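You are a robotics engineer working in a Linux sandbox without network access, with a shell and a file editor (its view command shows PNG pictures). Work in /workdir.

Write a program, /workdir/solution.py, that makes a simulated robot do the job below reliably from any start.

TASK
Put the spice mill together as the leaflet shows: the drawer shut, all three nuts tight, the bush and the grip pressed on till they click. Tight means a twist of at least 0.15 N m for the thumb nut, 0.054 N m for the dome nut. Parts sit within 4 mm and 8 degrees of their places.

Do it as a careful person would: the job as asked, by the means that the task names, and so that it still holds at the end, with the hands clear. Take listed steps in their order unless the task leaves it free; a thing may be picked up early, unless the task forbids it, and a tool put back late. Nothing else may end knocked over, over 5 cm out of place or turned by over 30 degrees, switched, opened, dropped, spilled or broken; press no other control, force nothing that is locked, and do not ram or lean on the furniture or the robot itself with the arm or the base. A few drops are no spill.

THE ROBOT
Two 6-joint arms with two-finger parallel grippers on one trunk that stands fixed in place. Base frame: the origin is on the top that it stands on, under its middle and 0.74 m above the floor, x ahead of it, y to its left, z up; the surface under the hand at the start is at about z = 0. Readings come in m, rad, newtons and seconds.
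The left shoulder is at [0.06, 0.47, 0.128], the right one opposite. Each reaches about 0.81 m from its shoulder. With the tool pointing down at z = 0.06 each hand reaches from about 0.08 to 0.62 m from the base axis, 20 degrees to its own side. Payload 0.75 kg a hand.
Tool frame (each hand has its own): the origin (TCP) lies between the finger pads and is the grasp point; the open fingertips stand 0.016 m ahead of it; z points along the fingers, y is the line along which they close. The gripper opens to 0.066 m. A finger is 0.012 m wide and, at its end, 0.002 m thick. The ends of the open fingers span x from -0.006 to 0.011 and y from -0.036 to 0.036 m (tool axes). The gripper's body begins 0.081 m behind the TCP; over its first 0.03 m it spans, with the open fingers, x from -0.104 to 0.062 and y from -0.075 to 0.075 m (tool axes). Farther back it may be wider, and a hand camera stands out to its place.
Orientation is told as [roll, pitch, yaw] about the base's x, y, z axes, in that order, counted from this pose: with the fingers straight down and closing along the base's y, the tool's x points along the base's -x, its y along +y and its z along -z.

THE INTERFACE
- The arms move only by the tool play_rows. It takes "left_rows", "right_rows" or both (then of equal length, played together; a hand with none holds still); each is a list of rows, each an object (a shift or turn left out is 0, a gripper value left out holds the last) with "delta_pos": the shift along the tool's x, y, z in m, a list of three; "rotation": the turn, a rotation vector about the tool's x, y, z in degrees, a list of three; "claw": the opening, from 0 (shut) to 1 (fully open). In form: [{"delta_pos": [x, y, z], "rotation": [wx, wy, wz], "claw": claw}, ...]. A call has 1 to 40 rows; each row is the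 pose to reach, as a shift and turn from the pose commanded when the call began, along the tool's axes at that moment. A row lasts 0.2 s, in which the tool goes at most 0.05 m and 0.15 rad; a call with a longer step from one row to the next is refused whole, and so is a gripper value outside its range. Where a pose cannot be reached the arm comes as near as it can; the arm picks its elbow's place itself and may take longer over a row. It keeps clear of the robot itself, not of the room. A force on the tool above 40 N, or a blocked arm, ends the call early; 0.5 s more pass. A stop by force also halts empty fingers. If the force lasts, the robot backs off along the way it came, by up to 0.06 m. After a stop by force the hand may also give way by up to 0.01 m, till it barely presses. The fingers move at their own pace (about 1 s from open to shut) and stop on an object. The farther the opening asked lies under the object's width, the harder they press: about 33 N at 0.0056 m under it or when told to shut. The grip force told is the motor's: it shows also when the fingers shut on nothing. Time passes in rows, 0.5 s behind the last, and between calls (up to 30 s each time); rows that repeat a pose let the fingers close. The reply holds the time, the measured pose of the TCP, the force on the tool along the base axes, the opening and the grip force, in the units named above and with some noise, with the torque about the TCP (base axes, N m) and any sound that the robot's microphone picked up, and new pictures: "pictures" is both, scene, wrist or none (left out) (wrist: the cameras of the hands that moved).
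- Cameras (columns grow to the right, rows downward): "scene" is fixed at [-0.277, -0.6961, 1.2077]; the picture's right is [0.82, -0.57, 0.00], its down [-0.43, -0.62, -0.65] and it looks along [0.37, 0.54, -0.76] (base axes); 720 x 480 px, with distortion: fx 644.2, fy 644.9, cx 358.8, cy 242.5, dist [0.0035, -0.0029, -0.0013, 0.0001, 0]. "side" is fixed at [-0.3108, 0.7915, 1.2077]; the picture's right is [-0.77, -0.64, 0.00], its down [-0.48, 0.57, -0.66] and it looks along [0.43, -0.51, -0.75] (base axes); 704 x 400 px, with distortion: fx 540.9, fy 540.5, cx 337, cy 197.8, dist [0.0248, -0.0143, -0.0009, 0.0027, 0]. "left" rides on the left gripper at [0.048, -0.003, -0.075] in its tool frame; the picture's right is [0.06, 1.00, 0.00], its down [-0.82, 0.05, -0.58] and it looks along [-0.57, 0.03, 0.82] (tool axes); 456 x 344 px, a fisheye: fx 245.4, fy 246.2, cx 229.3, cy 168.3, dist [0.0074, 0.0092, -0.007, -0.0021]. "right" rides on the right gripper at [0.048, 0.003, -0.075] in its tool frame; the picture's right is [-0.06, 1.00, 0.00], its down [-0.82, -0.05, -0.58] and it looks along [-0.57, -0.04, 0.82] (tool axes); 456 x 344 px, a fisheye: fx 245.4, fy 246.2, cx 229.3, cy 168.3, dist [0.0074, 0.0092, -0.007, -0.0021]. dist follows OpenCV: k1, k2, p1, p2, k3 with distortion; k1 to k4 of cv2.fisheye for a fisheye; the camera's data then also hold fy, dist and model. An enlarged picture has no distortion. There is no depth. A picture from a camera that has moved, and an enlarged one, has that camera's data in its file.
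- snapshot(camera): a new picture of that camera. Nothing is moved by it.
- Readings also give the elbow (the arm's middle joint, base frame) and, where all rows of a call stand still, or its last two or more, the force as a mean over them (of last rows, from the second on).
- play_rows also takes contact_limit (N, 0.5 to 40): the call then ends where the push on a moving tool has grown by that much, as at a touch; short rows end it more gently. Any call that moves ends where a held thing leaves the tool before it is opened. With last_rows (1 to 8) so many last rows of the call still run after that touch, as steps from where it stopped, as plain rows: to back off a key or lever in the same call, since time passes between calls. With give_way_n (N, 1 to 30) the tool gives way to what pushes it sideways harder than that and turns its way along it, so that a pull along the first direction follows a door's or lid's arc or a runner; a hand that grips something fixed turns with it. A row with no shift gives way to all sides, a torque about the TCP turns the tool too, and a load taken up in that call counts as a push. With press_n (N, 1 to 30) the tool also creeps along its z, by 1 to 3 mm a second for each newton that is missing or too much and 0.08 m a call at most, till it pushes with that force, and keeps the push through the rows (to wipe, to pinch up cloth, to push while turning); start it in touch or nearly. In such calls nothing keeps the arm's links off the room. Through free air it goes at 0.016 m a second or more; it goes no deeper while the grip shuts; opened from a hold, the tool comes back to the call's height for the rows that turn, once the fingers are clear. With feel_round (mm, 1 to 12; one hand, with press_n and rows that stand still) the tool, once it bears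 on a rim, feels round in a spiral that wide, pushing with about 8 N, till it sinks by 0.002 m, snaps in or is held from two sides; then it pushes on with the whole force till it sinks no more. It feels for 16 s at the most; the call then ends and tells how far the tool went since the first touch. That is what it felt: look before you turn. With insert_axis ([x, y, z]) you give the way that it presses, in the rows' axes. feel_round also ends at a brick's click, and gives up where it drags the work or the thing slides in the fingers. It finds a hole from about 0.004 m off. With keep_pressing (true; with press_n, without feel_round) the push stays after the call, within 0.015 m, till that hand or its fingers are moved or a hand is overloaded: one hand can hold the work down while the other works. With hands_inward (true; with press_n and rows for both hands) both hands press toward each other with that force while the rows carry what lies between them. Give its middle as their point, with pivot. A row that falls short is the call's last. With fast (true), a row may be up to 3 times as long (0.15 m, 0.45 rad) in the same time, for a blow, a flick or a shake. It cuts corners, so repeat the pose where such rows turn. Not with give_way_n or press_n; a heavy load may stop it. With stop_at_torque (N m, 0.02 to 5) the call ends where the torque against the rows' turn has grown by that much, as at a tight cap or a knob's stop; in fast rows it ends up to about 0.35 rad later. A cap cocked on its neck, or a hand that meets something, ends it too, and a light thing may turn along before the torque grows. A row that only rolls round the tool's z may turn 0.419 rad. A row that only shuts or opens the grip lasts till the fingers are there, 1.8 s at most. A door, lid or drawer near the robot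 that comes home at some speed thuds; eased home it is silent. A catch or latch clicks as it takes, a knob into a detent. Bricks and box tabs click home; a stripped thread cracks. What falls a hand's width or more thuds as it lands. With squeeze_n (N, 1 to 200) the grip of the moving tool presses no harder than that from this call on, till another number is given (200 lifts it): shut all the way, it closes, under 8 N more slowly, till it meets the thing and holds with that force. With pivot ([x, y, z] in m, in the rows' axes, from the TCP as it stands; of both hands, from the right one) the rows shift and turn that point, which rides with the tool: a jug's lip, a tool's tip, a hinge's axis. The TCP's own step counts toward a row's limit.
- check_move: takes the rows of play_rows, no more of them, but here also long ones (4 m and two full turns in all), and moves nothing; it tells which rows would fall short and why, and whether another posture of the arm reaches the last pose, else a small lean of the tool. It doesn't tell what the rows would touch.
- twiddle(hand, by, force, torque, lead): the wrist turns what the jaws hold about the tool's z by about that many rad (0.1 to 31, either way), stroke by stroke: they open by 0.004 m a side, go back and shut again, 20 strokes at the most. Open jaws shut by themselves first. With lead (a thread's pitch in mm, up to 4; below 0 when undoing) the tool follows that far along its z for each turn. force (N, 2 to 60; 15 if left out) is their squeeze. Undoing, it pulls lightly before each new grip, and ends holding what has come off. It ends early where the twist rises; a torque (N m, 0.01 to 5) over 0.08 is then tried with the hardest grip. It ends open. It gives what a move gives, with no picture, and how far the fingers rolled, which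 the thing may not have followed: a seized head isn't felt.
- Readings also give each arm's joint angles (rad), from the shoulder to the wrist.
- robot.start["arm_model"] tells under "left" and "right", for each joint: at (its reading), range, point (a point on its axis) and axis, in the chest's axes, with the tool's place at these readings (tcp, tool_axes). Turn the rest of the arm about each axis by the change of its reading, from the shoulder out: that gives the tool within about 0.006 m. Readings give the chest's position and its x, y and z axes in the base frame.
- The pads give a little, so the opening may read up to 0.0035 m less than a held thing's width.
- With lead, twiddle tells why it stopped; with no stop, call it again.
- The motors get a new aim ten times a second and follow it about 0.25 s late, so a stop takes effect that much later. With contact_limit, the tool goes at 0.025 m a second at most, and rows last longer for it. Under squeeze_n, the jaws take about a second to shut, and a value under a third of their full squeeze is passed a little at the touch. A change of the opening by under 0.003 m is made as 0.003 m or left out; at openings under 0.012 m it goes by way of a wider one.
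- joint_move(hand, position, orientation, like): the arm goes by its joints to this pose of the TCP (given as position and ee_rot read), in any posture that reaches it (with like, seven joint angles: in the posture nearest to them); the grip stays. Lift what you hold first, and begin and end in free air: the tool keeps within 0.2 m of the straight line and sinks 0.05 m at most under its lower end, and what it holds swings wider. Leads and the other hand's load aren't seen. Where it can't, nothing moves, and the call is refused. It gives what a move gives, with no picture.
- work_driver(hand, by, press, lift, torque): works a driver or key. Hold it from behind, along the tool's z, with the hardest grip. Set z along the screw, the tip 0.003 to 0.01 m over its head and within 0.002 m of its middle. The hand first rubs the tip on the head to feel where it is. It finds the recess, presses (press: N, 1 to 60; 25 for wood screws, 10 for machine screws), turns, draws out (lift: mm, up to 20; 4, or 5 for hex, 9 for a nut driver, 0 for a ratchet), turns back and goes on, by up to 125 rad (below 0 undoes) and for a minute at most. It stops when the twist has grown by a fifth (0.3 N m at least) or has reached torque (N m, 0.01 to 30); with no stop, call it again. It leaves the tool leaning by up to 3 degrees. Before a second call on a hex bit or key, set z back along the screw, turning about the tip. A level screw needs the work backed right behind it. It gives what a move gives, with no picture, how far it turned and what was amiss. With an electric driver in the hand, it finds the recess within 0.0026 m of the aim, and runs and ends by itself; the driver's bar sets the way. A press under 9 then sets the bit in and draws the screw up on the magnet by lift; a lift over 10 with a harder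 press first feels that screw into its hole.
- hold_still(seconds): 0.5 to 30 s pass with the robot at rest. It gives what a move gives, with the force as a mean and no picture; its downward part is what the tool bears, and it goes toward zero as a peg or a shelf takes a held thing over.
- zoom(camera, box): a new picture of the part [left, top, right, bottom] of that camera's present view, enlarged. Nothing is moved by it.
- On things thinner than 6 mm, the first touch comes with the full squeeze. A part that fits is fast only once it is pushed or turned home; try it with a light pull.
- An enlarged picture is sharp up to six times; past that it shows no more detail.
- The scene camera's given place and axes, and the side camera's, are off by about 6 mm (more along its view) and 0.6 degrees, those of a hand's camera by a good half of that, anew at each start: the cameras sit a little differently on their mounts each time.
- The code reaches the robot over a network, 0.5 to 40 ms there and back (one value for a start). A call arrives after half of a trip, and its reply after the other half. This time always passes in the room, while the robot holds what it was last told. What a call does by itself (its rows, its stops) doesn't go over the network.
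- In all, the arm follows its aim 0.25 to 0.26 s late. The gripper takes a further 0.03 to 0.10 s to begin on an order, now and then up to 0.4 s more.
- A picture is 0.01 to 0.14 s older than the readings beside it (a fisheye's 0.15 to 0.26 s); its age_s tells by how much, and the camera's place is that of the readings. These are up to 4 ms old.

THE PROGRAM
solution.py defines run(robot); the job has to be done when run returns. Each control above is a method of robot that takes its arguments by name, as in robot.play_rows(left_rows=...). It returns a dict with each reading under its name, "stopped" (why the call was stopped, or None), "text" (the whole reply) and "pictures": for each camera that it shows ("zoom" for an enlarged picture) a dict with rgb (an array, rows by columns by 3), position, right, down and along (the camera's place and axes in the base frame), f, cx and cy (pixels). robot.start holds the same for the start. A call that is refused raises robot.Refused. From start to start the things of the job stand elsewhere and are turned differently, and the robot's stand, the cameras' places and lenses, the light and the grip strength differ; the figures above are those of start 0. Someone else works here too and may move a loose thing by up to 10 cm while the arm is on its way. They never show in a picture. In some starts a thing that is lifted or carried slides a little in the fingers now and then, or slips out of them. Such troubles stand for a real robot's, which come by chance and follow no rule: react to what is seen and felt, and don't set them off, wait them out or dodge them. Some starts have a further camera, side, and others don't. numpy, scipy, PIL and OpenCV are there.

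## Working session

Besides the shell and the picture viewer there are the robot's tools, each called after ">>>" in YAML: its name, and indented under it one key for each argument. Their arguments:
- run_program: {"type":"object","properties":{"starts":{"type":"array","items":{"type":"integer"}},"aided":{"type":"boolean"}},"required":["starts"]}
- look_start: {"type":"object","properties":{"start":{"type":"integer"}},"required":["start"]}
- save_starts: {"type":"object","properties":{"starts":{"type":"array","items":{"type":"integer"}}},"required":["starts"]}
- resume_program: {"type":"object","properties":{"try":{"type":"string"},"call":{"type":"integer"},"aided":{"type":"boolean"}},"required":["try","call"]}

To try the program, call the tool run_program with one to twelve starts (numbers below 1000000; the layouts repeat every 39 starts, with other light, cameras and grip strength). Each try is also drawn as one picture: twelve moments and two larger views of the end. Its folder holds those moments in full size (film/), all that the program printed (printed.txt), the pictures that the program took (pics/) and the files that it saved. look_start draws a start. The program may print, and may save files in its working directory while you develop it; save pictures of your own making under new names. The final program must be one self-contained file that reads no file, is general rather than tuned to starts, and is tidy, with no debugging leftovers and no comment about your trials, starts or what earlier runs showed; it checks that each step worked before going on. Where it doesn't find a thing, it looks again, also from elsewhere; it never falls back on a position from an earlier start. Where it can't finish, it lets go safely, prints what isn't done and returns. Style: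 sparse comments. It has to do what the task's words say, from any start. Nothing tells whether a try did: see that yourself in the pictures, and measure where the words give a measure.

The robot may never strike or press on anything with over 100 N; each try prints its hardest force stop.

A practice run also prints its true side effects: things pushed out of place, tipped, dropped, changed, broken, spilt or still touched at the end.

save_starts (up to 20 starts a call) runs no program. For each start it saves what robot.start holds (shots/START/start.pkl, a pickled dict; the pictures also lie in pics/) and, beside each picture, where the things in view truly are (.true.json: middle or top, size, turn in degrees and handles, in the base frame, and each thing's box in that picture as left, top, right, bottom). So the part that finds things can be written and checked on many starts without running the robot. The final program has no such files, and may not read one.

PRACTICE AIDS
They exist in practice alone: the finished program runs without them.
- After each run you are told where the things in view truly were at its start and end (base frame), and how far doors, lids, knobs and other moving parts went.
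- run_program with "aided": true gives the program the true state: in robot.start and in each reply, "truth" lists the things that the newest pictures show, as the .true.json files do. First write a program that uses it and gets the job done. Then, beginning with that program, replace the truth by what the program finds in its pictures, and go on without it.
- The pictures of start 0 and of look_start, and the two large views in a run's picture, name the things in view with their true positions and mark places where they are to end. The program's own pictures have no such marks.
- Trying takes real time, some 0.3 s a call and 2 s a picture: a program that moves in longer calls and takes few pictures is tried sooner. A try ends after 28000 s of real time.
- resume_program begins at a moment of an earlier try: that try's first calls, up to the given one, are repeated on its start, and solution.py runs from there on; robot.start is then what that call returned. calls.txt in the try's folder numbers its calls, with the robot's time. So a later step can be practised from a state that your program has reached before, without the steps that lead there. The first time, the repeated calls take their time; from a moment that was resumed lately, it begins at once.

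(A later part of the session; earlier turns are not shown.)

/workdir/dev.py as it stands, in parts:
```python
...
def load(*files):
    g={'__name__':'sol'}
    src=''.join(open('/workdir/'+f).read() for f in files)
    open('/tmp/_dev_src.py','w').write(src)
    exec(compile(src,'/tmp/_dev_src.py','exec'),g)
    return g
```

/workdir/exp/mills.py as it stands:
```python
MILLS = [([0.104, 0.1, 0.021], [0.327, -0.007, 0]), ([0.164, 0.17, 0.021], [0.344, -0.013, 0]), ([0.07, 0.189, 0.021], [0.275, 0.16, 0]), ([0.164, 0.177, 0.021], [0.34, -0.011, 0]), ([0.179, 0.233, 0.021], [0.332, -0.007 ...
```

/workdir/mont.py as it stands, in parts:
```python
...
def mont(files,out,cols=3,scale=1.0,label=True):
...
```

```bash
cd /workdir && cat dev.py mont.py t10.py t12.py t16.py t17.py exp/mills.py | cut -c1-260
```

```text
import sys,os,pickle,glob,json,time
def load(*files):
    g={'__name__':'sol'}
    src=''.join(open('/workdir/'+f).read() for f in files)
    open('/tmp/_dev_src.py','w').write(src)
    exec(compile(src,'/tmp/_dev_src.py','exec'),g)
    return g
import sys
from PIL import Image, ImageDraw
def mont(files,out,cols=3,scale=1.0,label=True):
    ims=[Image.open(f).convert('RGB') if isinstance(f,str) else Image.fromarray(f) for f in files]
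    if scale!=1: ims=[i.resize((int(i.width*scale),int(i.height*scale)),Image.LANCZOS) for i in ims]
    w=max(i.width for i in ims); h=max(i.height for i in ims)
    cols=min(cols,len(ims))
    W=Image.new('RGB',(w*cols,h*((len(ims)+cols-1)//cols)))
    d=ImageDraw.Draw(W)
    for k,i in enumerate(ims):
        W.paste(i,((k%cols)*w,(k//cols)*h))
        if label: d.text(((k%cols)*w+3,(k//cols)*h+3),files[k].split('/')[-1] if isinstance(files[k],str) else str(k),fill=(255,0,255))
    W.save(out)
if __name__=='__main__':
    mont(sys.argv[4:],sys.argv[1],int(sys.argv[2]),float(sys.argv[3]))
from dev import *
globals().update({k:v for k,v in load('src/geo.py','src/vis.py','src/arm.py','src/room.py','exp/mills.py').items() if k!='__name__'})
from mont import mont
np.set_printoptions(linewidth=200,suppress=True,precision=2)
def draw(v,items,scale=1):
    im=cv2.resize(v.rgb,None,fx=scale,fy=scale,interpolation=cv2.INTER_CUBIC)
    for shape,T,*o in items:
        P,px,n,ol,idx=v.outline(shape,T,o[0] if o else ())
        for p,k in zip(px,ol): cv2.circle(im,(int(((p[0]+.5)*scale-.5)*16),int(((p[1]+.5)*scale-.5)*16)),12,(0,255,0) if k else (0,255,255),-1,cv2.LINE_AA,4)
    return im
D=dict(tx=57.9,ty=78.9,tz=88,tz0=76,bx=67,by=84.3,bz=12,py=62,tr=3,pr=7,pz=132.5,pt=151.2,so=28,si=23,sz=94.3,wx=46.2,wy=57,oy=29.3)
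def mill(d):
    s=[box((-d['tx'],d['tx']),(-d['ty'],d['ty']),(d['tz0'],d['tz'])), box((-d['bx'],d['bx']),(-d['by'],d['by']),(0,d['bz']))]
    for g in (1,-1):
        s.append(Lathe([(0,d['tz']),(d['pr'],d['tz']),(d['pr'],d['pz']),(d['tr'],d['pz']),(d['tr'],d['pt']-1),(d['tr']-1,d['pt']),(0,d['pt'])],(0,g*d['py'],0)))
        s.append(box((-d['wx'],d['wx']),(g*d['oy'],g*d['wy']),(d['bz'],d['tz0'])))
    s.append(tube(d['si'],d['so'],d['tz'],d['sz']))
    return s
def fingers(opening):
    s=[]
    for g in (1,-1):
        y=opening*500+0.6
        s.append(Hull([(x,g*(y+t),16) for x in (-2.9,7.5) for t in (0,1)]+[(x,g*(y+t),-40) for x in (-20.2,20.3) for t in (4.45,21)]))
    for g in (1,-1):
        s.append(Hull([(x,g*(y+t),z) for x,z in ((27.8,-52),(26.4,-47.5),(22.7,-44.5),(-26.7,-52),(-21.7,-40),(16.3,-40),(-21.7,-85),(24.3,-85)) for t in (5.5,22)]))
    return s
def cal_mount(v,side,op):
    sh=fingers(op);bl=sh[:2];oth=sh[2:]
    best=[]
    for dz in (-0.012,-0.008,-0.004,0,0.004,0.008,0.012):
        T0=inv(MOUNT[side]@shift(0,0,dz))
        T,s=coarse(v,bl,T0,[(oth,T0)],35,2); T=pose(T0[:3,:3],T[:3,3])
        T,H,s=refine(v,bl,T,(inv(MOUNT[side]),info(6,0.4)),[(oth,T)],(6,3,2),only=True)
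        best.append((s,T,H))
    return max(best,key=lambda b:b[0])
STARTS=(2,3,11,13,19,20,27,35)
if __name__=='__main__':
  out={};sh=mill(D)
  for st in STARTS:
    L=pickle.load(open(f'runs/010_start{st}/log.pkl','rb'))
    W=shift(*MILLS[st][1])
    for side in('left','right'):
        sn=[l for l in L if l['tag']=='survey' and l['side']==side]
        ms=[cal_mount(View(l['pic']),side,l['opening']) for l in sn[:7:2]]
        o=np.array([offset(MOUNT[side],inv(m[1])) for m in ms]); M=moved(MOUNT[side],np.median(o,0))
        rows=[];fi=fingers(0.0659)
        for l in L:
          if l['tag']=='mill' and l['side']==side:
            v=View(l['pic']); T0=inv(v.told)@W; oth=[(fi,inv(M))]
            c=[]
            for dz in (-0.015,0,0.015):
              for a in (-0.1,-0.05,0,0.05,0.1):
                T,s=coarse(v,sh,pose(rz(a),[0,0,dz])@T0,oth,90)
                c.append((s,T))
            c.sort(key=lambda b:-b[0])
            T,H,s=max((refine(v,sh,T,(T0,info(30,6)),oth,(10,6,4,3,2)) for _,T in c[:3]),key=lambda r:r[2])
            rows.append(dict(T=T,H=H,s=s,read=l['read']))
        out[st,side]=(ms,rows)
        print(st,side,(np.median(o,0)*[1e3,1e3,1e3,57,57,57]),(o.std(0)*[1e3,1e3,1e3,57,57,57]),np.array([m[0] for m in ms]),np.array([r['s'] for r in rows]))
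  pickle.dump(out,open('v/fits010.pkl','wb'))
from t11 import *
from scipy.spatial import cKDTree
def ring(d): return [Lathe([(d['ri0'],0),(d['ro'],0),(d['ro'],d['h']),(d['ri'],d['h'])])]
def bush(d): return [Lathe([(d['ri'],0),(d['rf'],0),(d['rf'],d['hf']),(d['ro'],d['hf']),(d['ro'],d['h']),(d['ri'],d['h'])])]
def spacer(d): return [Lathe([(d['ri'],0),(d['ro'],0),(d['ro'],d['h']),(d['rc'],d['h']),(d['ri'],d['h']-1.2)])]
def dome(d): return [Lathe([(0,0),(d['ro'],0),(d['ro'],d['h1']),(d['r2'],d['h1']),(d['r2'],d['h2']),(d['r3'],d['h3']),(0,d['h'])],soft=(4,5))]
def grip(d): return [Lathe([(d['ri'],0),(d['r0'],0),(d['r1'],d['h1']),(d['r2'],d['h2']),(d['r3'],d['h']),(0,d['h']),(0,15),(d['ri'],15)],soft=(2,3))]
def hopper(d): return [Lathe([(d['ri'],0),(d['rn'],0),(d['rn'],d['hn']),(d['ro'],d['h']),(d['rt'],d['h']),(d['ri'],d['hi'])])]
def bridge(d): return [tube(d['rc'],d['rm'],0,d['hm'])]+[s for g in (1,-1) for s in (tube(d['rh'],d['re'],0,d['h'],(g*d['x'],0,0)),box((g*(d['rm']-2),g*(d['x']-d['re']+2.5)),(-d['w'],d['w']),(0,d['h'])))]
def crank(d):
    a=d['a']
    return [Lathe([(a*1.42,0),(d['rm'],0),(d['rm'],d['hm']),(a*1.42,d['hm'])],soft=(0,3)),box((d['rm']-2,d['x']-d['re']+2.5),(-d['w'],d['w']),(0,d['h'])),
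      Lathe([(0,0),(d['re'],0),(d['re'],d['h']),(d['rp'],d['h']),(d['rp'],d['hp']-1),(d['rp']-1,d['hp']),(0,d['hp'])],(d['x'],0,0),soft=(4,))]
def spindle(d): return [Lathe([(0,0),(d['rp']-1,0),(d['rp'],1),(d['rp'],d['z1']),(d['rc'],d['z1']),(d['rc2'],d['z2']),(d['rs'],d['z2']),(d['rs'],d['z3']),(d['rq'],d['z3']),(d['rq'],d['z4']),(d['rt'],d['z4']),(d['rt'],d['L']-1),(d['rt']-1,d['L']),(0,d['L'])],so
def drawer(d):
    L,w,h,t,w2=d['L'],d['w'],d['h'],d['t'],d['w2']
    s=[box((-d['f'],0),(-d['fw'],d['fw']),(0,d['fh'])),box((L-t,L),(-w2,w2),(0,h)),box((0,L),(-w2,w2),(0,3))]
    s+=[box((0,d['L1']),(g*(w-t),g*w),(0,h)) for g in (1,-1)]
    s+=[Hull([(x,g*(y-k),z) for x,y in ((d['L1'],w),(L,w2)) for k in (0,t) for z in (0,h)]) for g in (1,-1)]
    s.append(Lathe([(0,0),(d['kr'],0),(d['kr'],d['k1']),(d['kR'],d['k1']),(d['kR'],d['k2']),(0,d['k2'])],(-d['f'],0,d['kz']),ry(-90*DEG)))
    return s
def block(d): return [box((-d['w'],d['w']),(-d['w'],d['w']),(0,d['h']))]
lie=lambda tilt,mid,z: shift(0,0,z)@pose(ry(tilt*DEG))@shift(0,0,-mid)
M={'grinding ring':(ring,dict(ri0=16,ri=16,ro=22,h=19),np.eye(4),1),
'nylon bush':(bush,dict(ri=5.2,rf=7.5,hf=8,ro=12,h=17),np.eye(4),1),
'thumb nut':(bush,dict(ri=3.3,rf=7,hf=4,ro=13,h=14),np.eye(4),1),
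'spacer':(spacer,dict(ri=5,rc=6.2,ro=9.5,h=11),np.eye(4),1),
'notched collar':(spacer,dict(ri=5,rc=6.2,ro=19,h=9),np.eye(4),1),
'dome nut':(dome,dict(ro=10.5,h1=12,r2=8.5,h2=14,r3=6,h3=17.5,h=19),np.eye(4),1),
'crank grip':(grip,dict(ri=3,r0=10,r1=12.5,h1=15,r2=14,h2=27,r3=11,h=34),lie(85,.017,.013),24),
'brass hopper':(hopper,dict(ri=22.5,rn=25,hn=14,ro=39.5,rt=37,hi=14,h=35),np.eye(4),1),
'mill bridge':(bridge,dict(rc=8,rm=13.5,hm=11,rh=3.6,re=11,h=9,x=62,w=7),np.eye(4),24),
'mill crank':(crank,dict(a=3.7,rm=12,hm=11,x=80,re=10,w=6,h=8,rp=3,hp=24),shift(-0.039),48),
'grinding spindle':(spindle,dict(rp=3.5,z1=20,rc=14.5,rc2=7,z2=41,rs=4.5,z3=117,rq=3.7,z4=128,rt=3,L=137),lie(96,.0685,.0105),48),
'mill drawer':(drawer,dict(L=84,L1=70,w=28,w2=26,h=38,t=4,f=8,fw=32,fh=42,kr=5,k1=11,kR=10,k2=22,kz=22),shift(-0.027),36),
'spindle block':(block,dict(w=35,h=22),np.eye(4),24)}
def gather():
    V={n:[] for n in M}
    for st in STARTS:
        x,(W,Z,MM_),_,_=solve(st,sq=0.1)
        L=pickle.load(open(f'runs/010_start{st}/log.pkl','rb'))
        for l in L:
            if l['tag']=='part':
                k=l['side']=='right'
                V[l['thing']['name']].append(dict(pic=l['pic'],cam=fk(l['side'],l['read']+Z[k])@MM_[k],mount=MM_[k],thing=l['thing'],st=st,W=W))
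    pickle.dump(V,open('v/partviews.pkl','wb'))
def place(e,name,d=None):
    make,d0,rest,ny=M[name];sh=make(d or d0);v=View(e['pic']);C=inv(e['cam'])
    oth=[(fingers(0.066),inv(e['mount'])),(mill(D),C@e['W'])];c=[]
    for a in np.arange(ny)*2*math.pi/ny:
        T0=C@pose(rz(a),[*e['thing']['centre'][:2],0])@rest
        try: T,s=coarse(v,sh,T0,oth,30,3)
        except Exception: continue
        c.append((s,T,T0))
    if not c: return None
    c.sort(key=lambda b:-b[0]);best=[]
    for s,T,T0 in c[:3]:
        T=pose(T0[:3,:3],T[:3,3]);R=(e['cam']@T0)[:3,:3]
        pr=(T0,info(np.array([10,10,0.3]),np.array([0.3,0.3,10]) if name not in('crank grip','grinding spindle') else np.array([2,2,10]),R))
        try: best.append((*refine(v,sh,T,pr,oth,(10,6,4,3)),pr))
        except Exception: pass
    if not best: return None
    T,H,s,pr=max(best,key=lambda r:r[2])
    return dict(v=v,T=T,s=s,pr=pr,oth=oth,e=e)
def bundle(F,make,D,free,it=6,wide=8):
    D=dict(D)
    for k in range(it):
        S=np.zeros((len(free),len(free)));b=np.zeros(len(free));shape=make(D);alt=[make({**D,n:D[n]+0.002}) for n in free]
        for f in F:
            v,o=f['v'],f['oth']
            f['T'],H,f['s']=refine(v,shape,f['T'],f['pr'],o,(6,3) if k<it-2 else (3,2));T=f['T']
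            P,px,n,ol,idx=v.outline(shape,T,o)
            off,g=v.peaks(px,n,wide if k<it-2 else 3)
            sig=wide*0.3 if k<it-2 else 1.0
            w=g/(g+0.04)*(g>0.012)/(1+(off/sig)**2)**2
            p=w.argmax(1)[:,None]; r=np.take_along_axis(off,p,1)[:,0]; w=np.take_along_axis(w,p,1)[:,0]/4
            X=apply(T,P)
            G=np.stack([((v.pixels(X+1e-5*e)-px)*n).sum(1) for e in T[:3,:3].T],1)/1e-5
            J=np.c_[G,np.cross(P,G)];K=np.zeros((len(P),len(free)))
            for j,a in enumerate(alt):
                P2,px2,_,_,_=v.outline(a,T,o)
                d,ii=cKDTree(P2).query(P)
                K[:,j]=np.where(d<2e-5,((px2[ii]-px)*n).sum(1)/0.002,0)
            A=(J.T*w)@J+f['pr'][1]; B=(J.T*w)@K; gj=J.T@(w*r)-f['pr'][1]@offset(f['pr'][0],T)
            S+=(K.T*w)@K-B.T@np.linalg.solve(A,B); b+=K.T@(w*r)-B.T@np.linalg.solve(A,gj)
        d=np.linalg.solve(S+np.eye(len(free))*1,b)
        for j,name in enumerate(free): D[name]+=d[j]
    return D,np.sqrt(np.diag(np.linalg.inv(S+np.eye(len(free))*0.01)))
def crop(f,sh,size=250):
    v=f['v'];px=v.outline(sh,f['T'],f['oth'])[1];c=(px.max(0)+px.min(0))/2;h=np.ptp(px,axis=0).max()/2+8;k=size/2/h
    im=cv2.warpAffine(v.rgb,np.array([[k,0,size/2-k*c[0]],[0,k,size/2-k*c[1]]]),(size,size),flags=cv2.INTER_CUBIC)
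    for p in (px-c)*k+size/2: cv2.circle(im,(int(p[0]*16),int(p[1]*16)),10,(0,255,255),-1,cv2.LINE_AA,4)
    return im
if __name__=='__main__':
    if not os.path.exists('v/partviews.pkl'): gather()
    V=pickle.load(open('v/partviews.pkl','rb'));ims=[];dims={}
    for name in (sys.argv[1:] or M):
        make,d,rest,ny=M[name]
        F=[f for f in (place(e,name) for e in V[name]) if f]
        top=np.percentile([f['s'] for f in F],75);F=[f for f in F if f['s']>0.55*top]
        d,sd=bundle(F,make,d,[k for k in d if k not in('a',)])
        print(name,len(F),round(np.mean([f['s'] for f in F]),2),' '.join(f'{k}={d[k]:.2f}({s:.2f})' for k,s in zip([k for k in d if k!='a'],sd)))
        e=np.array([(f['e']['cam']@f['T']@inv(rest))[:2,3]-f['e']['thing']['centre'][:2] for f in F])*1000
        print('   vs truth: mean',e.mean(0),'sd',e.std(0),'max',np.abs(e).max(0))
        F.sort(key=lambda f:-f['s']);ims+=[crop(f,make(d)) for f in (F[0],F[len(F)//2])];dims[name]=d
    mont(ims,'v/a.png',6,1)
from t10 import *
out=pickle.load(open('v/fits010.pkl','rb'))
def root(H,mm,deg): return np.linalg.cholesky(np.linalg.inv(np.linalg.inv(H)+np.linalg.inv(info(mm,deg)))).T
def truemill(st): m=MILLS[st][1];return shift(round((m[0]-0.035)/0.05)*0.05+0.035,round(m[1]/0.05)*0.05)
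def cal(side,W,rows,fin,sq=0.2):
    obs=[(r,root(r['H'],0.25,0.1)) for r in rows];FA=root(fin[2],0.3,0.2);S=shift(*SHOULDER[side])
    pr=np.r_[0.02,0.02,0.003,0.3*DEG,0.3*DEG,3*DEG,np.array([sq,sq,3,2,5])*DEG,[0.005]*3,[0.4*DEG]*3]
    un=lambda x:(moved(S,x[:6])@inv(S),np.r_[0,x[6:11]],moved(MOUNT[side],x[11:]))
    def res(x):
        B,z,M=un(x)
        return np.r_[np.concatenate([A@offset(r['T'],inv(B@fk(side,r['read']+z)@M)@W) for r,A in obs]),FA@offset(fin[1],inv(M)),x/pr]
    x=np.zeros(17)
    for it in range(6):
        r0=res(x);J=np.stack([(res(x+1e-6*e)-r0)/1e-6 for e in np.eye(len(x))],1)
        w=1/np.sqrt(1+r0**2/(4 if it>1 else 1e4));w[-17:]=1
        x=x-np.linalg.solve((J.T*w)@J,J.T@(w*r0))
    B,z,M=un(x)
    e=np.array([np.r_[(apply(r['T'],[0,0,0.1])-apply(inv(B@fk(side,r['read']+z)@M)@W,[0,0,0.1]))*1000,offset(r['T'],inv(B@fk(side,r['read']+z)@M)@W)[3:]/DEG] for r in rows])
    return (B,z,M),x,e
if __name__=='__main__':
  for st in STARTS:
    for side in('left','right'):
        rows=[r for r in out[st,side][1] if r['s']>0.18]
        c,x,e=cal(side,truemill(st),rows,max(out[st,side][0],key=lambda m:m[0]))
        print(st,side,x[:3]*1000,x[3:11]/DEG,np.sqrt((e**2).mean(0)),e[:,2])
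from t16 import *
from t12 import bundle
D=dict(tx=58,ty=79,tz=88,tz0=76,py=62,tr=3,pr=7,pz=132.5,pt=151.2,so=28,si=23,sz=94.3,wx=46.2,wy=57,oy=29.3,sx=54,sy=71,sr=4.5,sh=14,hr=18,bx=66,by=83.5,bz=11)
def mill2(d,base=False):
    s=[box((-d['tx'],d['tx']),(-d['ty'],d['ty']),(d['tz0'],d['tz']))]
    for g in (1,-1):
        s.append(Lathe([(0,d['tz']),(d['pr'],d['tz']),(d['pr'],d['pz']),(d['tr'],d['pz']),(d['tr'],d['pt']-1),(d['tr']-1,d['pt']),(0,d['pt'])],(0,g*d['py'],0),soft=(4,5)))
        s.append(box((-d['wx'],d['wx']),(g*d['oy'],g*d['wy']),(12,d['tz0'])))
        for k in (1,-1): s.append(Lathe([(0,12),(d['sr'],12),(d['sr'],d['sh']),(0,d['sh'])],(k*d['sx'],g*d['sy'],0),soft=(2,)))
    s.append(tube(d['si'],d['so'],d['tz'],d['sz']))
    if base: s.append(box((-d['bx'],d['bx']),(-d['by'],d['by']),(3,d['bz'])))
    return s
if __name__=='__main__':
  F=[];G={}
  for st in STARTS:
    for side in('left','right'):
        rows=out[st,side][1];fin=max(out[st,side][0],key=lambda m:m[0]);W=truemill(st)
        (B,z,M),x,e=cal(side,W,[r for r in rows if r['s']>0.2],fin)
        L=[l for l in pickle.load(open(f'runs/010_start{st}/log.pkl','rb')) if l['tag']=='mill' and l['side']==side]
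        G[st,side]=[]
        for l in L:
            T=inv(B@fk(side,l['read']+z)@M)@W
            f=dict(v=View(l['pic']),T=T,pr=(T,info(5,1)),oth=[(fingers(0.066),inv(M))],read=l['read']);F.append(f);G[st,side].append(f)
  free=[k for k in D if k not in('py','tz','hr','bx','by','bz')]
  D,sd=bundle(F[::2],mill2,D,free,it=6,wide=7)
  print(' '.join(f'{k}={D[k]:.2f}({s:.2f})' for k,s in zip(free,sd)))
  for base in (False,True):
    sh=mill2(D,base);E=[]
    for (st,side),g in G.items():
        for f in g: f['T'],f['H'],f['s']=refine(f['v'],sh,f['pr'][0],(f['pr'][0],info(20,4)),f['oth'],(6,4,3,2))
        c,x,e=cal(side,truemill(st),g,max(out[st,side][0],key=lambda m:m[0]));E.append(e)
        if not base: print(st,side,x[:3]*1000,x[3:11]/DEG,np.sqrt((e**2).mean(0)),np.array([f['s'] for f in g]))
    E=np.vstack(E);print(np.sqrt((E**2).mean(0)),np.median(np.abs(E),0))
  mont([draw(f['v'],[(mill2(D),f['T'],f['oth'])],1.7) for f in (F[41],F[62])],'v/a.png',2,1)

MILLS = [([0.104, 0.1, 0.021], [0.327, -0.007, 0]), ([0.164, 0.17, 0.021], [0.344, -0.013, 0]), ([0.07, 0.189, 0.021], [0.275, 0.16, 0]), ([0.164, 0.177, 0.021], [0.34, -0.011, 0]), ([0.179, 0.233, 0.021], [0.332, -0.007, 0]), ([0.204, 0.21, 0.021], [0.308, 0.
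```

View /workdir/start0/pics/000_scene.png

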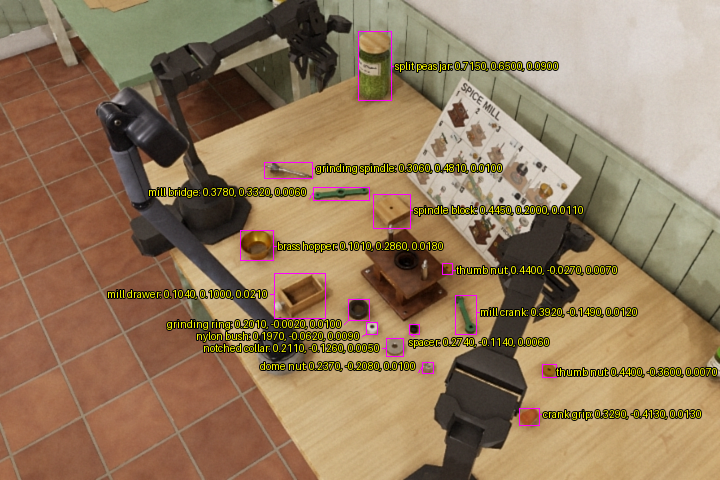

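```bash
cd /workdir && ls runs runs/007_start0/pics | head -100; ls v | head -100; python3 -c "
import json
d=json.load(open('shots/0/pics/000_scene.true.json')) if __import__('os').path.exists('shots/0/pics/000_scene.true.json') else None
print(d)
"; ls shots/0 shots/0/pics
```

```text
runs:
001_start0
004_start0
005_start0
006_start0
007_start0
008_start0
008_start39
008_start78
009_start0
009_start39
010_start11
010_start13
010_start19
010_start2
010_start20
010_start27
010_start3
010_start35

runs/007_start0/pics:
000_left.json
000_left.png
000_right.json
000_right.png
000_scene.json
000_scene.png
000_side.json
000_side.png
003_zoom.json
003_zoom.png
004_zoom.json
004_zoom.png
005_zoom.json
005_zoom.png
006_zoom.json
006_zoom.png
007_zoom.json
007_zoom.png
008_zoom.json
008_zoom.png
009_zoom.json
009_zoom.png
010_zoom.json
010_zoom.png
011_zoom.json
011_zoom.png
012_zoom.json
012_zoom.png
013_zoom.json
013_zoom.png
014_zoom.json
014_zoom.png
015_zoom.json
015_zoom.png
021_left.json
021_left.png
022_zoom.json
022_zoom.png
027_left.json
027_left.png
028_zoom.json
028_zoom.png
033_left.json
033_left.png
034_zoom.json
034_zoom.png
039_left.json
039_left.png
040_zoom.json
040_zoom.png
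045_left.json
045_left.png
046_zoom.json
046_zoom.png
050_left.json
050_left.png
051_zoom.json
051_zoom.png
056_left.json
056_left.png
057_zoom.json
057_zoom.png
062_left.json
062_left.png
063_zoom.json
063_zoom.png
068_left.json
068_left.png
069_zoom.json
069_zoom.png
074_left.json
074_left.png
075_zoom.json
075_zoom.png
081_right.json
081_right.png
082_zoom.json
082_zoom.png
087_right.json
a.png
b.png
c.png
d.png
fits010.pkl
layouts.pkl
millfits.pkl
partobs.pkl
partviews.pkl
scenes_a.png
scenes_b.png
snapobs.pkl
{'time_s': 0.0, 'things': [{'name': 'mill drawer', 'centre': [0.104, 0.1, 0.021], 'size': [0.064, 0.114, 0.042], 'yaw': -91.0, 'tilt': 0, 'foot_top_z': [0.0, 0.042], 'box': [274, 273, 325, 318]}, {'name': 'grinding spindle', 'centre': [0.306, 0.481, 0.01], 'size': [0.03, 0.03, 0.137], 'yaw': 40.0, 'tilt': 96, 'foot_top_z': [-0.015, 0.035], 'box': [264, 162, 312, 178]}, {'name': 'grinding ring', 'centre': [0.201, -0.002, 0.01], 'size': [0.046, 0.044, 0.019], 'yaw': -79.0, 'tilt': 0, 'foot_top_z': [0.0, 0.019], 'box': [348, 299, 369, 320]}, {'name': 'brass hopper', 'centre': [0.101, 0.286, 0.018], 'size': [0.079, 0.079, 0.035], 'yaw': -2.0, 'tilt': 0, 'foot_top_z': [0.0, 0.035], 'box': [240, 230, 273, 260]}, {'name': 'mill bridge', 'centre': [0.378, 0.332, 0.006], 'size': [0.146, 0.027, 0.011], 'yaw': 153.0, 'tilt': 0, 'foot_top_z': [0.0, 0.011], 'box': [313, 187, 369, 200]}, {'name': 'spacer', 'centre': [0.274, -0.114, 0.006], 'size': [0.02, 0.019, 0.011], 'yaw': -139.0, 'tilt': 0, 'foot_top_z': [0.0, 0.011], 'box': [409, 324, 419, 334]}, {'name': 'notched collar', 'centre': [0.211, -0.126, 0.005], 'size': [0.04, 0.038, 0.009], 'yaw': 119.0, 'tilt': 0, 'foot_top_z': [0.0, 0.009], 'box': [386, 338, 403, 356]}, {'name': 'mill crank', 'centre': [0.392, -0.149, 0.012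], 'size': [0.102, 0.024, 0.024], 'yaw': 67.0, 'tilt': 0, 'foot_top_z': [0.0, 0.024], 'box': [455, 295, 476, 334]}, {'name': 'thumb nut', 'centre': [0.44, -0.027, 0.007], 'size': [0.027, 0.026, 0.014], 'yaw': 46.0, 'tilt': 0, 'foot_top_z': [0.0, 0.014], 'box': [442, 263, 452, 274]}, {'name': 'thumb nut', 'centre': [0.44, -0.36, 0.007], 'size': [0.027, 0.026, 0.014], 'yaw': -18.0, 'tilt': 0, 'foot_top_z': [0.0, 0.014], 'box': [542, 364, 556, 377]}, {'name': 'nylon bush', 'centre': [0.197, -0.062, 0.009], 'size': [0.025, 0.024, 0.017], 'yaw': 127.0, 'tilt': 0, 'foot_top_z': [0.0, 0.017], 'box': [366, 322, 377, 334]}, {'name': 'dome nut', 'centre': [0.237, -0.208, 0.01], 'size': [0.022, 0.021, 0.019], 'yaw': -45.0, 'tilt': 0, 'foot_top_z': [0.0, 0.019], 'box': [422, 362, 433, 373]}, {'name': 'crank grip', 'centre': [0.329, -0.413, 0.013], 'size': [0.028, 0.028, 0.034], 'yaw': -1.0, 'tilt': 85, 'foot_top_z': [-0.002, 0.029], 'box': [519, 408, 539, 425]}, {'name': 'spindle block', 'centre': [0.445, 0.2, 0.011], 'size': [0.07, 0.07, 0.022], 'yaw': -90.0, 'tilt': 0, 'foot_top_z': [0.0, 0.022], 'box': [373, 194, 410, 228]}, {'name': 'split peas jar', 'centre': [0.715, 0.65, 0.09], 'size': [0.096, 0.096, 0.18], 'yaw': -85.0, 'tilt': 0, 'foot_top_z': [0.0, 0.18], 'box': [358, 31, 391, 100]}]}
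shots/0:
pics
start.pkl

shots/0/pics:
000_left.json
000_left.png
000_left.true.json
000_right.json
000_right.png
000_right.true.json
000_scene.json
000_scene.png
000_scene.true.json
000_side.json
000_side.png
000_side.true.json
```

```bash
cd /workdir && python3 -c "
from mont import mont
import glob
f=sorted(glob.glob('runs/007_start0/pics/0*_zoom.png'))
print(len(f))
mont(f[:13],'v/a.png',4,0.5)
mont(f[13:],'v/b.png',5,0.6)
"
```

```text
26
```

View /workdir/v/a.png

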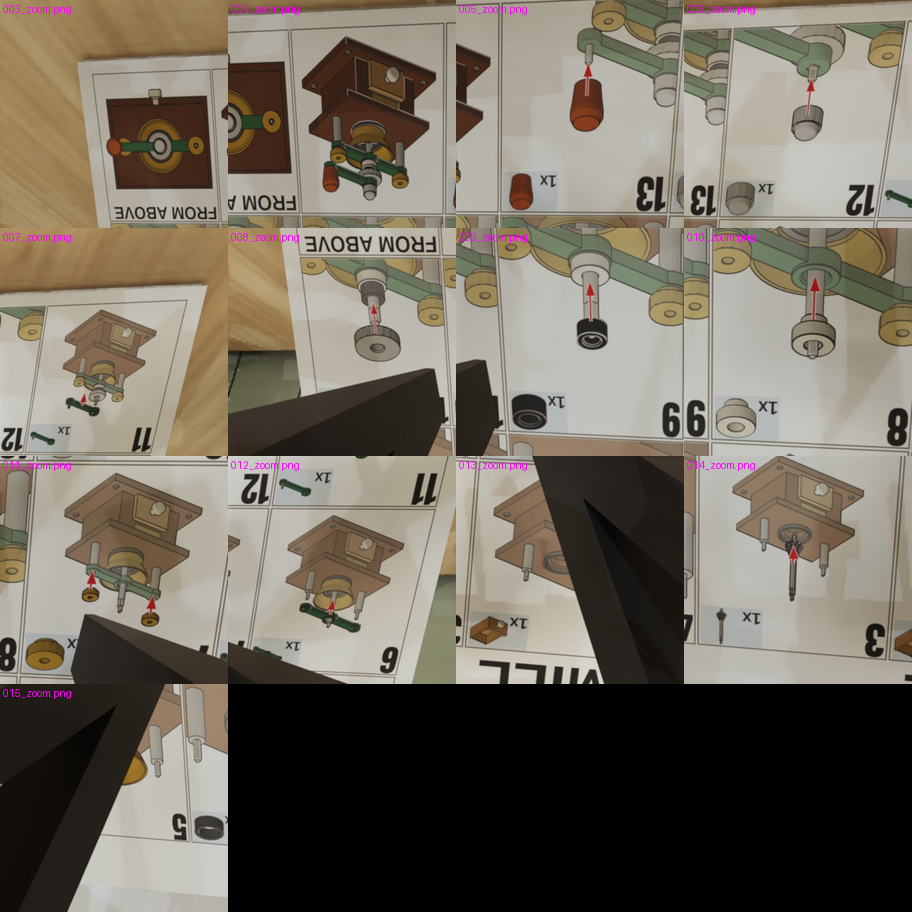

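View /workdir/v/b.png

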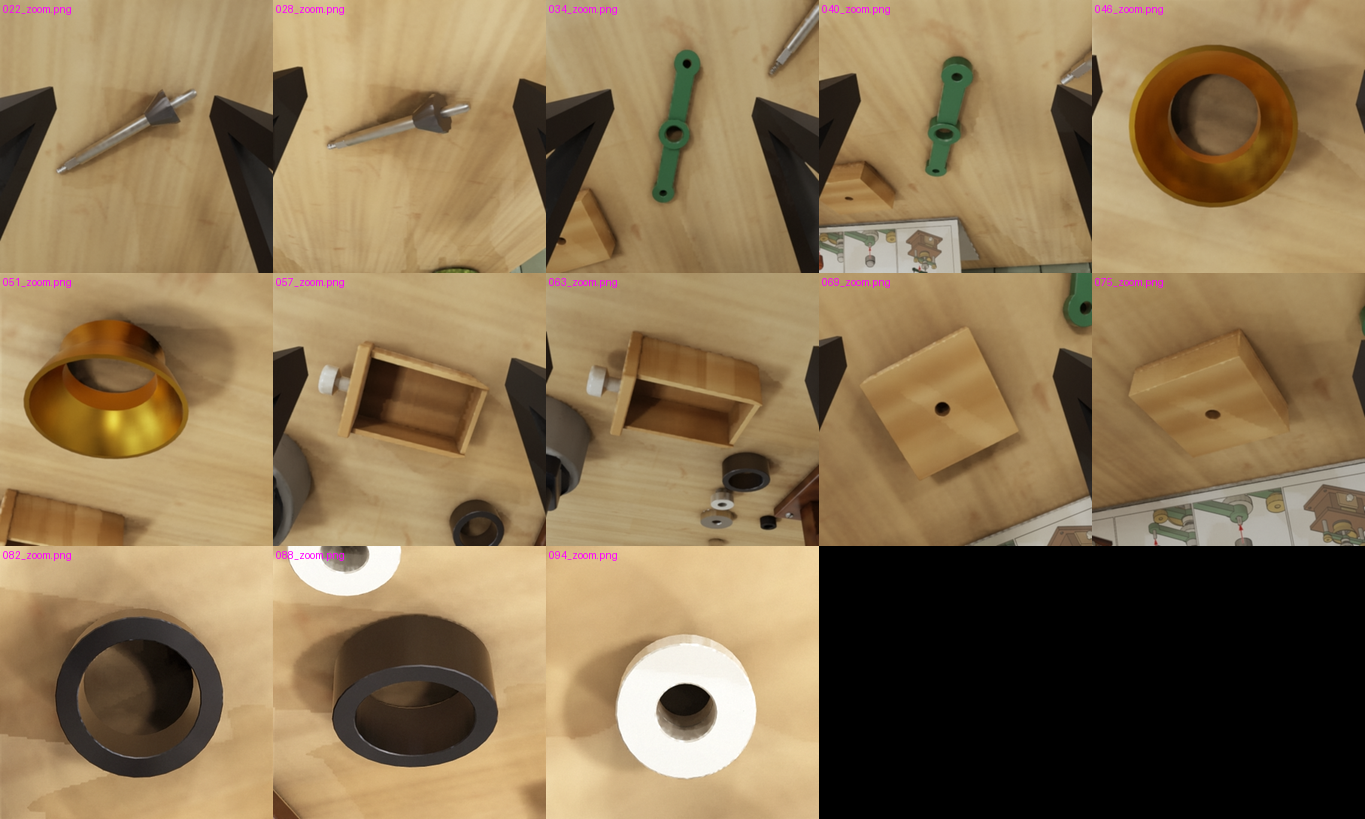

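```bash
cd /workdir && python3 -c "
import pickle,numpy as np
s=pickle.load(open('shots/0/start.pkl','rb'))
print([k for k in s]); print([ (j['range']) for j in s['arm_model']['left']['joints']] if 'joints' in s['arm_model']['left'] else s['arm_model']['left'])
exec(open('exp/mills.py').read())
from collections import Counter
print(Counter((round(round((m[0]-0.035)/0.05)*0.05+0.035,3),round(round(m[1]/0.05)*0.05,2)) for k,m in MILLS[:39]))
print([(i,round(round((m[0]-0.035)/0.05)*0.05+0.035,3),round(round(m[1]/0.05)*0.05,2)) for i,(k,m) in enumerate(MILLS[:39])])
"; sed -n 1,12p runs/010_start2/calls.txt | cut -c1-200; cat t9.py | head -30 | cut -c1-200
```

```text
['stopped', 'text', 't', 'left_position', 'left_ee_rot', 'left_contact_force', 'left_torque', 'left_opening', 'left_gripper_force', 'left_joint angles', 'left_elbow', 'right_position', 'right_ee_rot', 'right_contact_force', 'right_torque', 'right_opening', 'right_gripper_force', 'right_joint angles', 'right_elbow', 'chest position', 'chest axes', 'pictures', 'arm_model']
{'at': [0.00314, -0.05637, 0.0, 1.48196, -0.00227, 1.73154, 0.00192], 'range': [[-3.05433, 3.05433], [-1.81514, 1.22173], [0.0, 0.0], [0.03491, 3.10669], [-3.05433, 3.05433], [-1.8326, 2.19911], [-3.05433, 3.05433]], 'point': [[0.06, 0.47, -0.048], [0.06, 0.47, 0.0], [0.06, 0.47, 0.0], [0.1025, 0.4699, 0.3029], [0.3004, 0.4693, 0.3318], [0.3994, 0.4689, 0.3463], [0.3978, 0.4692, 0.2416]], 'axis': [[0.0, 0.0, -1.0], [0.0031, 1.0, 0.0], [0.0, 0.0, 0.0], [0.0031, 1.0, 0.0], [-0.9895, 0.0031, -0.1447], [0.0028, 1.0, 0.0022], [0.0156, -0.0023, 0.9999]], 'slides': [False, False, False, False, False, False, False], 'tcp': [0.3963, 0.4694, 0.1466], 'tool_axes': [[-0.9999, 0.0, 0.0148], [0.0, 1.0, 0.0023], [-0.0148, 0.0023, -0.9999]]}
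Counter({(0.335, 0.0): 12, (0.335, 0.1): 8, (0.335, -0.1): 6, (0.285, 0.05): 3, (0.335, -0.2): 2, (0.285, -0.05): 2, (0.285, 0.15): 1, (0.335, 0.15): 1, (0.235, 0.0): 1, (0.285, -0.1): 1, (0.235, 0.15): 1, (0.285, -0.15): 1})
[(0, 0.335, 0.0), (1, 0.335, 0.0), (2, 0.285, 0.15), (3, 0.335, 0.0), (4, 0.335, 0.0), (5, 0.285, 0.05), (6, 0.335, 0.0), (7, 0.335, -0.1), (8, 0.335, 0.1), (9, 0.335, 0.0), (10, 0.335, 0.1), (11, 0.335, 0.0), (12, 0.335, -0.2), (13, 0.335, 0.0), (14, 0.285, 0.05), (15, 0.335, 0.0), (16, 0.335, 0.0), (17, 0.285, 0.05), (18, 0.335, -0.1), (19, 0.285, -0.05), (20, 0.335, 0.15), (21, 0.335, 0.1), (22, 0.335, -0.1), (23, 0.335, -0.1), (24, 0.335, -0.1), (25, 0.235, 0.0), (26, 0.335, 0.1), (27, 0.335, -0.2), (28, 0.335, 0.1), (29, 0.335, 0.0), (30, 0.335, 0.1), (31, 0.335, -0.1), (32, 0.335, 0.0), (33, 0.335, 0.1), (34, 0.285, -0.1), (35, 0.235, 0.15), (36, 0.285, -0.15), (37, 0.285, -0.05), (38, 0.335, 0.1)]
1 0.8 s joint_move
2 2.5 s play_rows
3 3.2 s joint_move
4 4.1 s play_rows
5 6.0 s play_rows
6 6.0 s snapshot
7 6.0 s zoom
8 6.0 s zoom
9 6.0 s zoom
10 8.2 s play_rows
11 8.2 s snapshot
12 8.2 s zoom
from t1 import *
res=pickle.load(open('v/layouts.pkl','rb'))
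col={'mill drawer':(200,140,60),'grinding spindle':(150,150,255),'grinding ring':(60,60,60),'brass hopper':(220,180,0),'mill bridge':(0,160,60),'spacer':(0,0,0),'notched collar':(140,140,140),'mill cr
def lay(st,s=330):
    im=np.full((int(0.68*s),int(1.16*s),3),255,np.uint8)
    P=lambda p:(int((0.58-p[1])*s),int((0.6-p[0])*s))
    def rect(c,sz,yaw,co,th=-1):
        R=rz(math.radians(yaw))[:2,:2]
        pts=np.array([P(np.array(c[:2])+R@[a*sz[0]/2,b*sz[1]/2]) for a,b in((1,1),(1,-1),(-1,-1),(-1,1))])
        cv2.fillPoly(im,[pts],co)
    for k in SHOULDER:
        cv2.circle(im,P(SHOULDER[k]),int(0.57*s),(200,200,255),1);cv2.circle(im,P(SHOULDER[k]),int(0.08*s),(100,100,100),1)
    cv2.circle(im,P([0,0]),int(0.04*s),(100,100,100),1)
    rect(res[st]['W'][:2,3],(0.134,0.168),0,(120,60,40))
    for t in res[st]['things']:
        n=t['name']
        if n not in col: cv2.circle(im,P(t['centre']),int(t['size'][0]/2*s),(0,0,0),1);continue
        if n=='grinding spindle': rect(t['centre'],(0.137,0.012),t['yaw'],col[n])
        elif n in('mill drawer','mill bridge','mill crank','spindle block'): rect(t['centre'],t['size'],t['yaw'],col[n])
        else: cv2.circle(im,P(t['centre']),int(t['size'][1]/2*s+.5),col[n],-1)
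    cv2.putText(im,str(st),(3,14),0,0.5,(0,0,0));im[:,-1]=0;im[-1]=0
    return im
if __name__=='__main__':
    mont([lay(s) for s in range(20)],'v/a.png',4,1,False);mont([lay(s) for s in range(20,39)],'v/b.png',4,1,False)
    for n in col:
        a=[t for s in res for t in res[s]['things'] if t['name']==n]
        print(n,len(a),'tilt',sorted(set(t['tilt'] for t in a)),'size',np.min([t['size'] for t in a],0),np.max([t['size'] for t in a],0),'z',sorted(set(t['centre'][2] for t in a)),'yaw',sorted(round(t
```

```bash
cd /workdir && python3 -c "
from mont import mont
import pickle
ims=[]
for st in (2,3,11,13,19,20,27,35):
    L=pickle.load(open(f'runs/010_start{st}/log.pkl','rb'))
    s=[l for l in L if l['tag']=='survey']
    ims+=[s[2]['pic']['rgb'],s[9]['pic']['rgb']]
mont(ims,'v/a.png',4,0.85)
"
```

```text
(no output)
```

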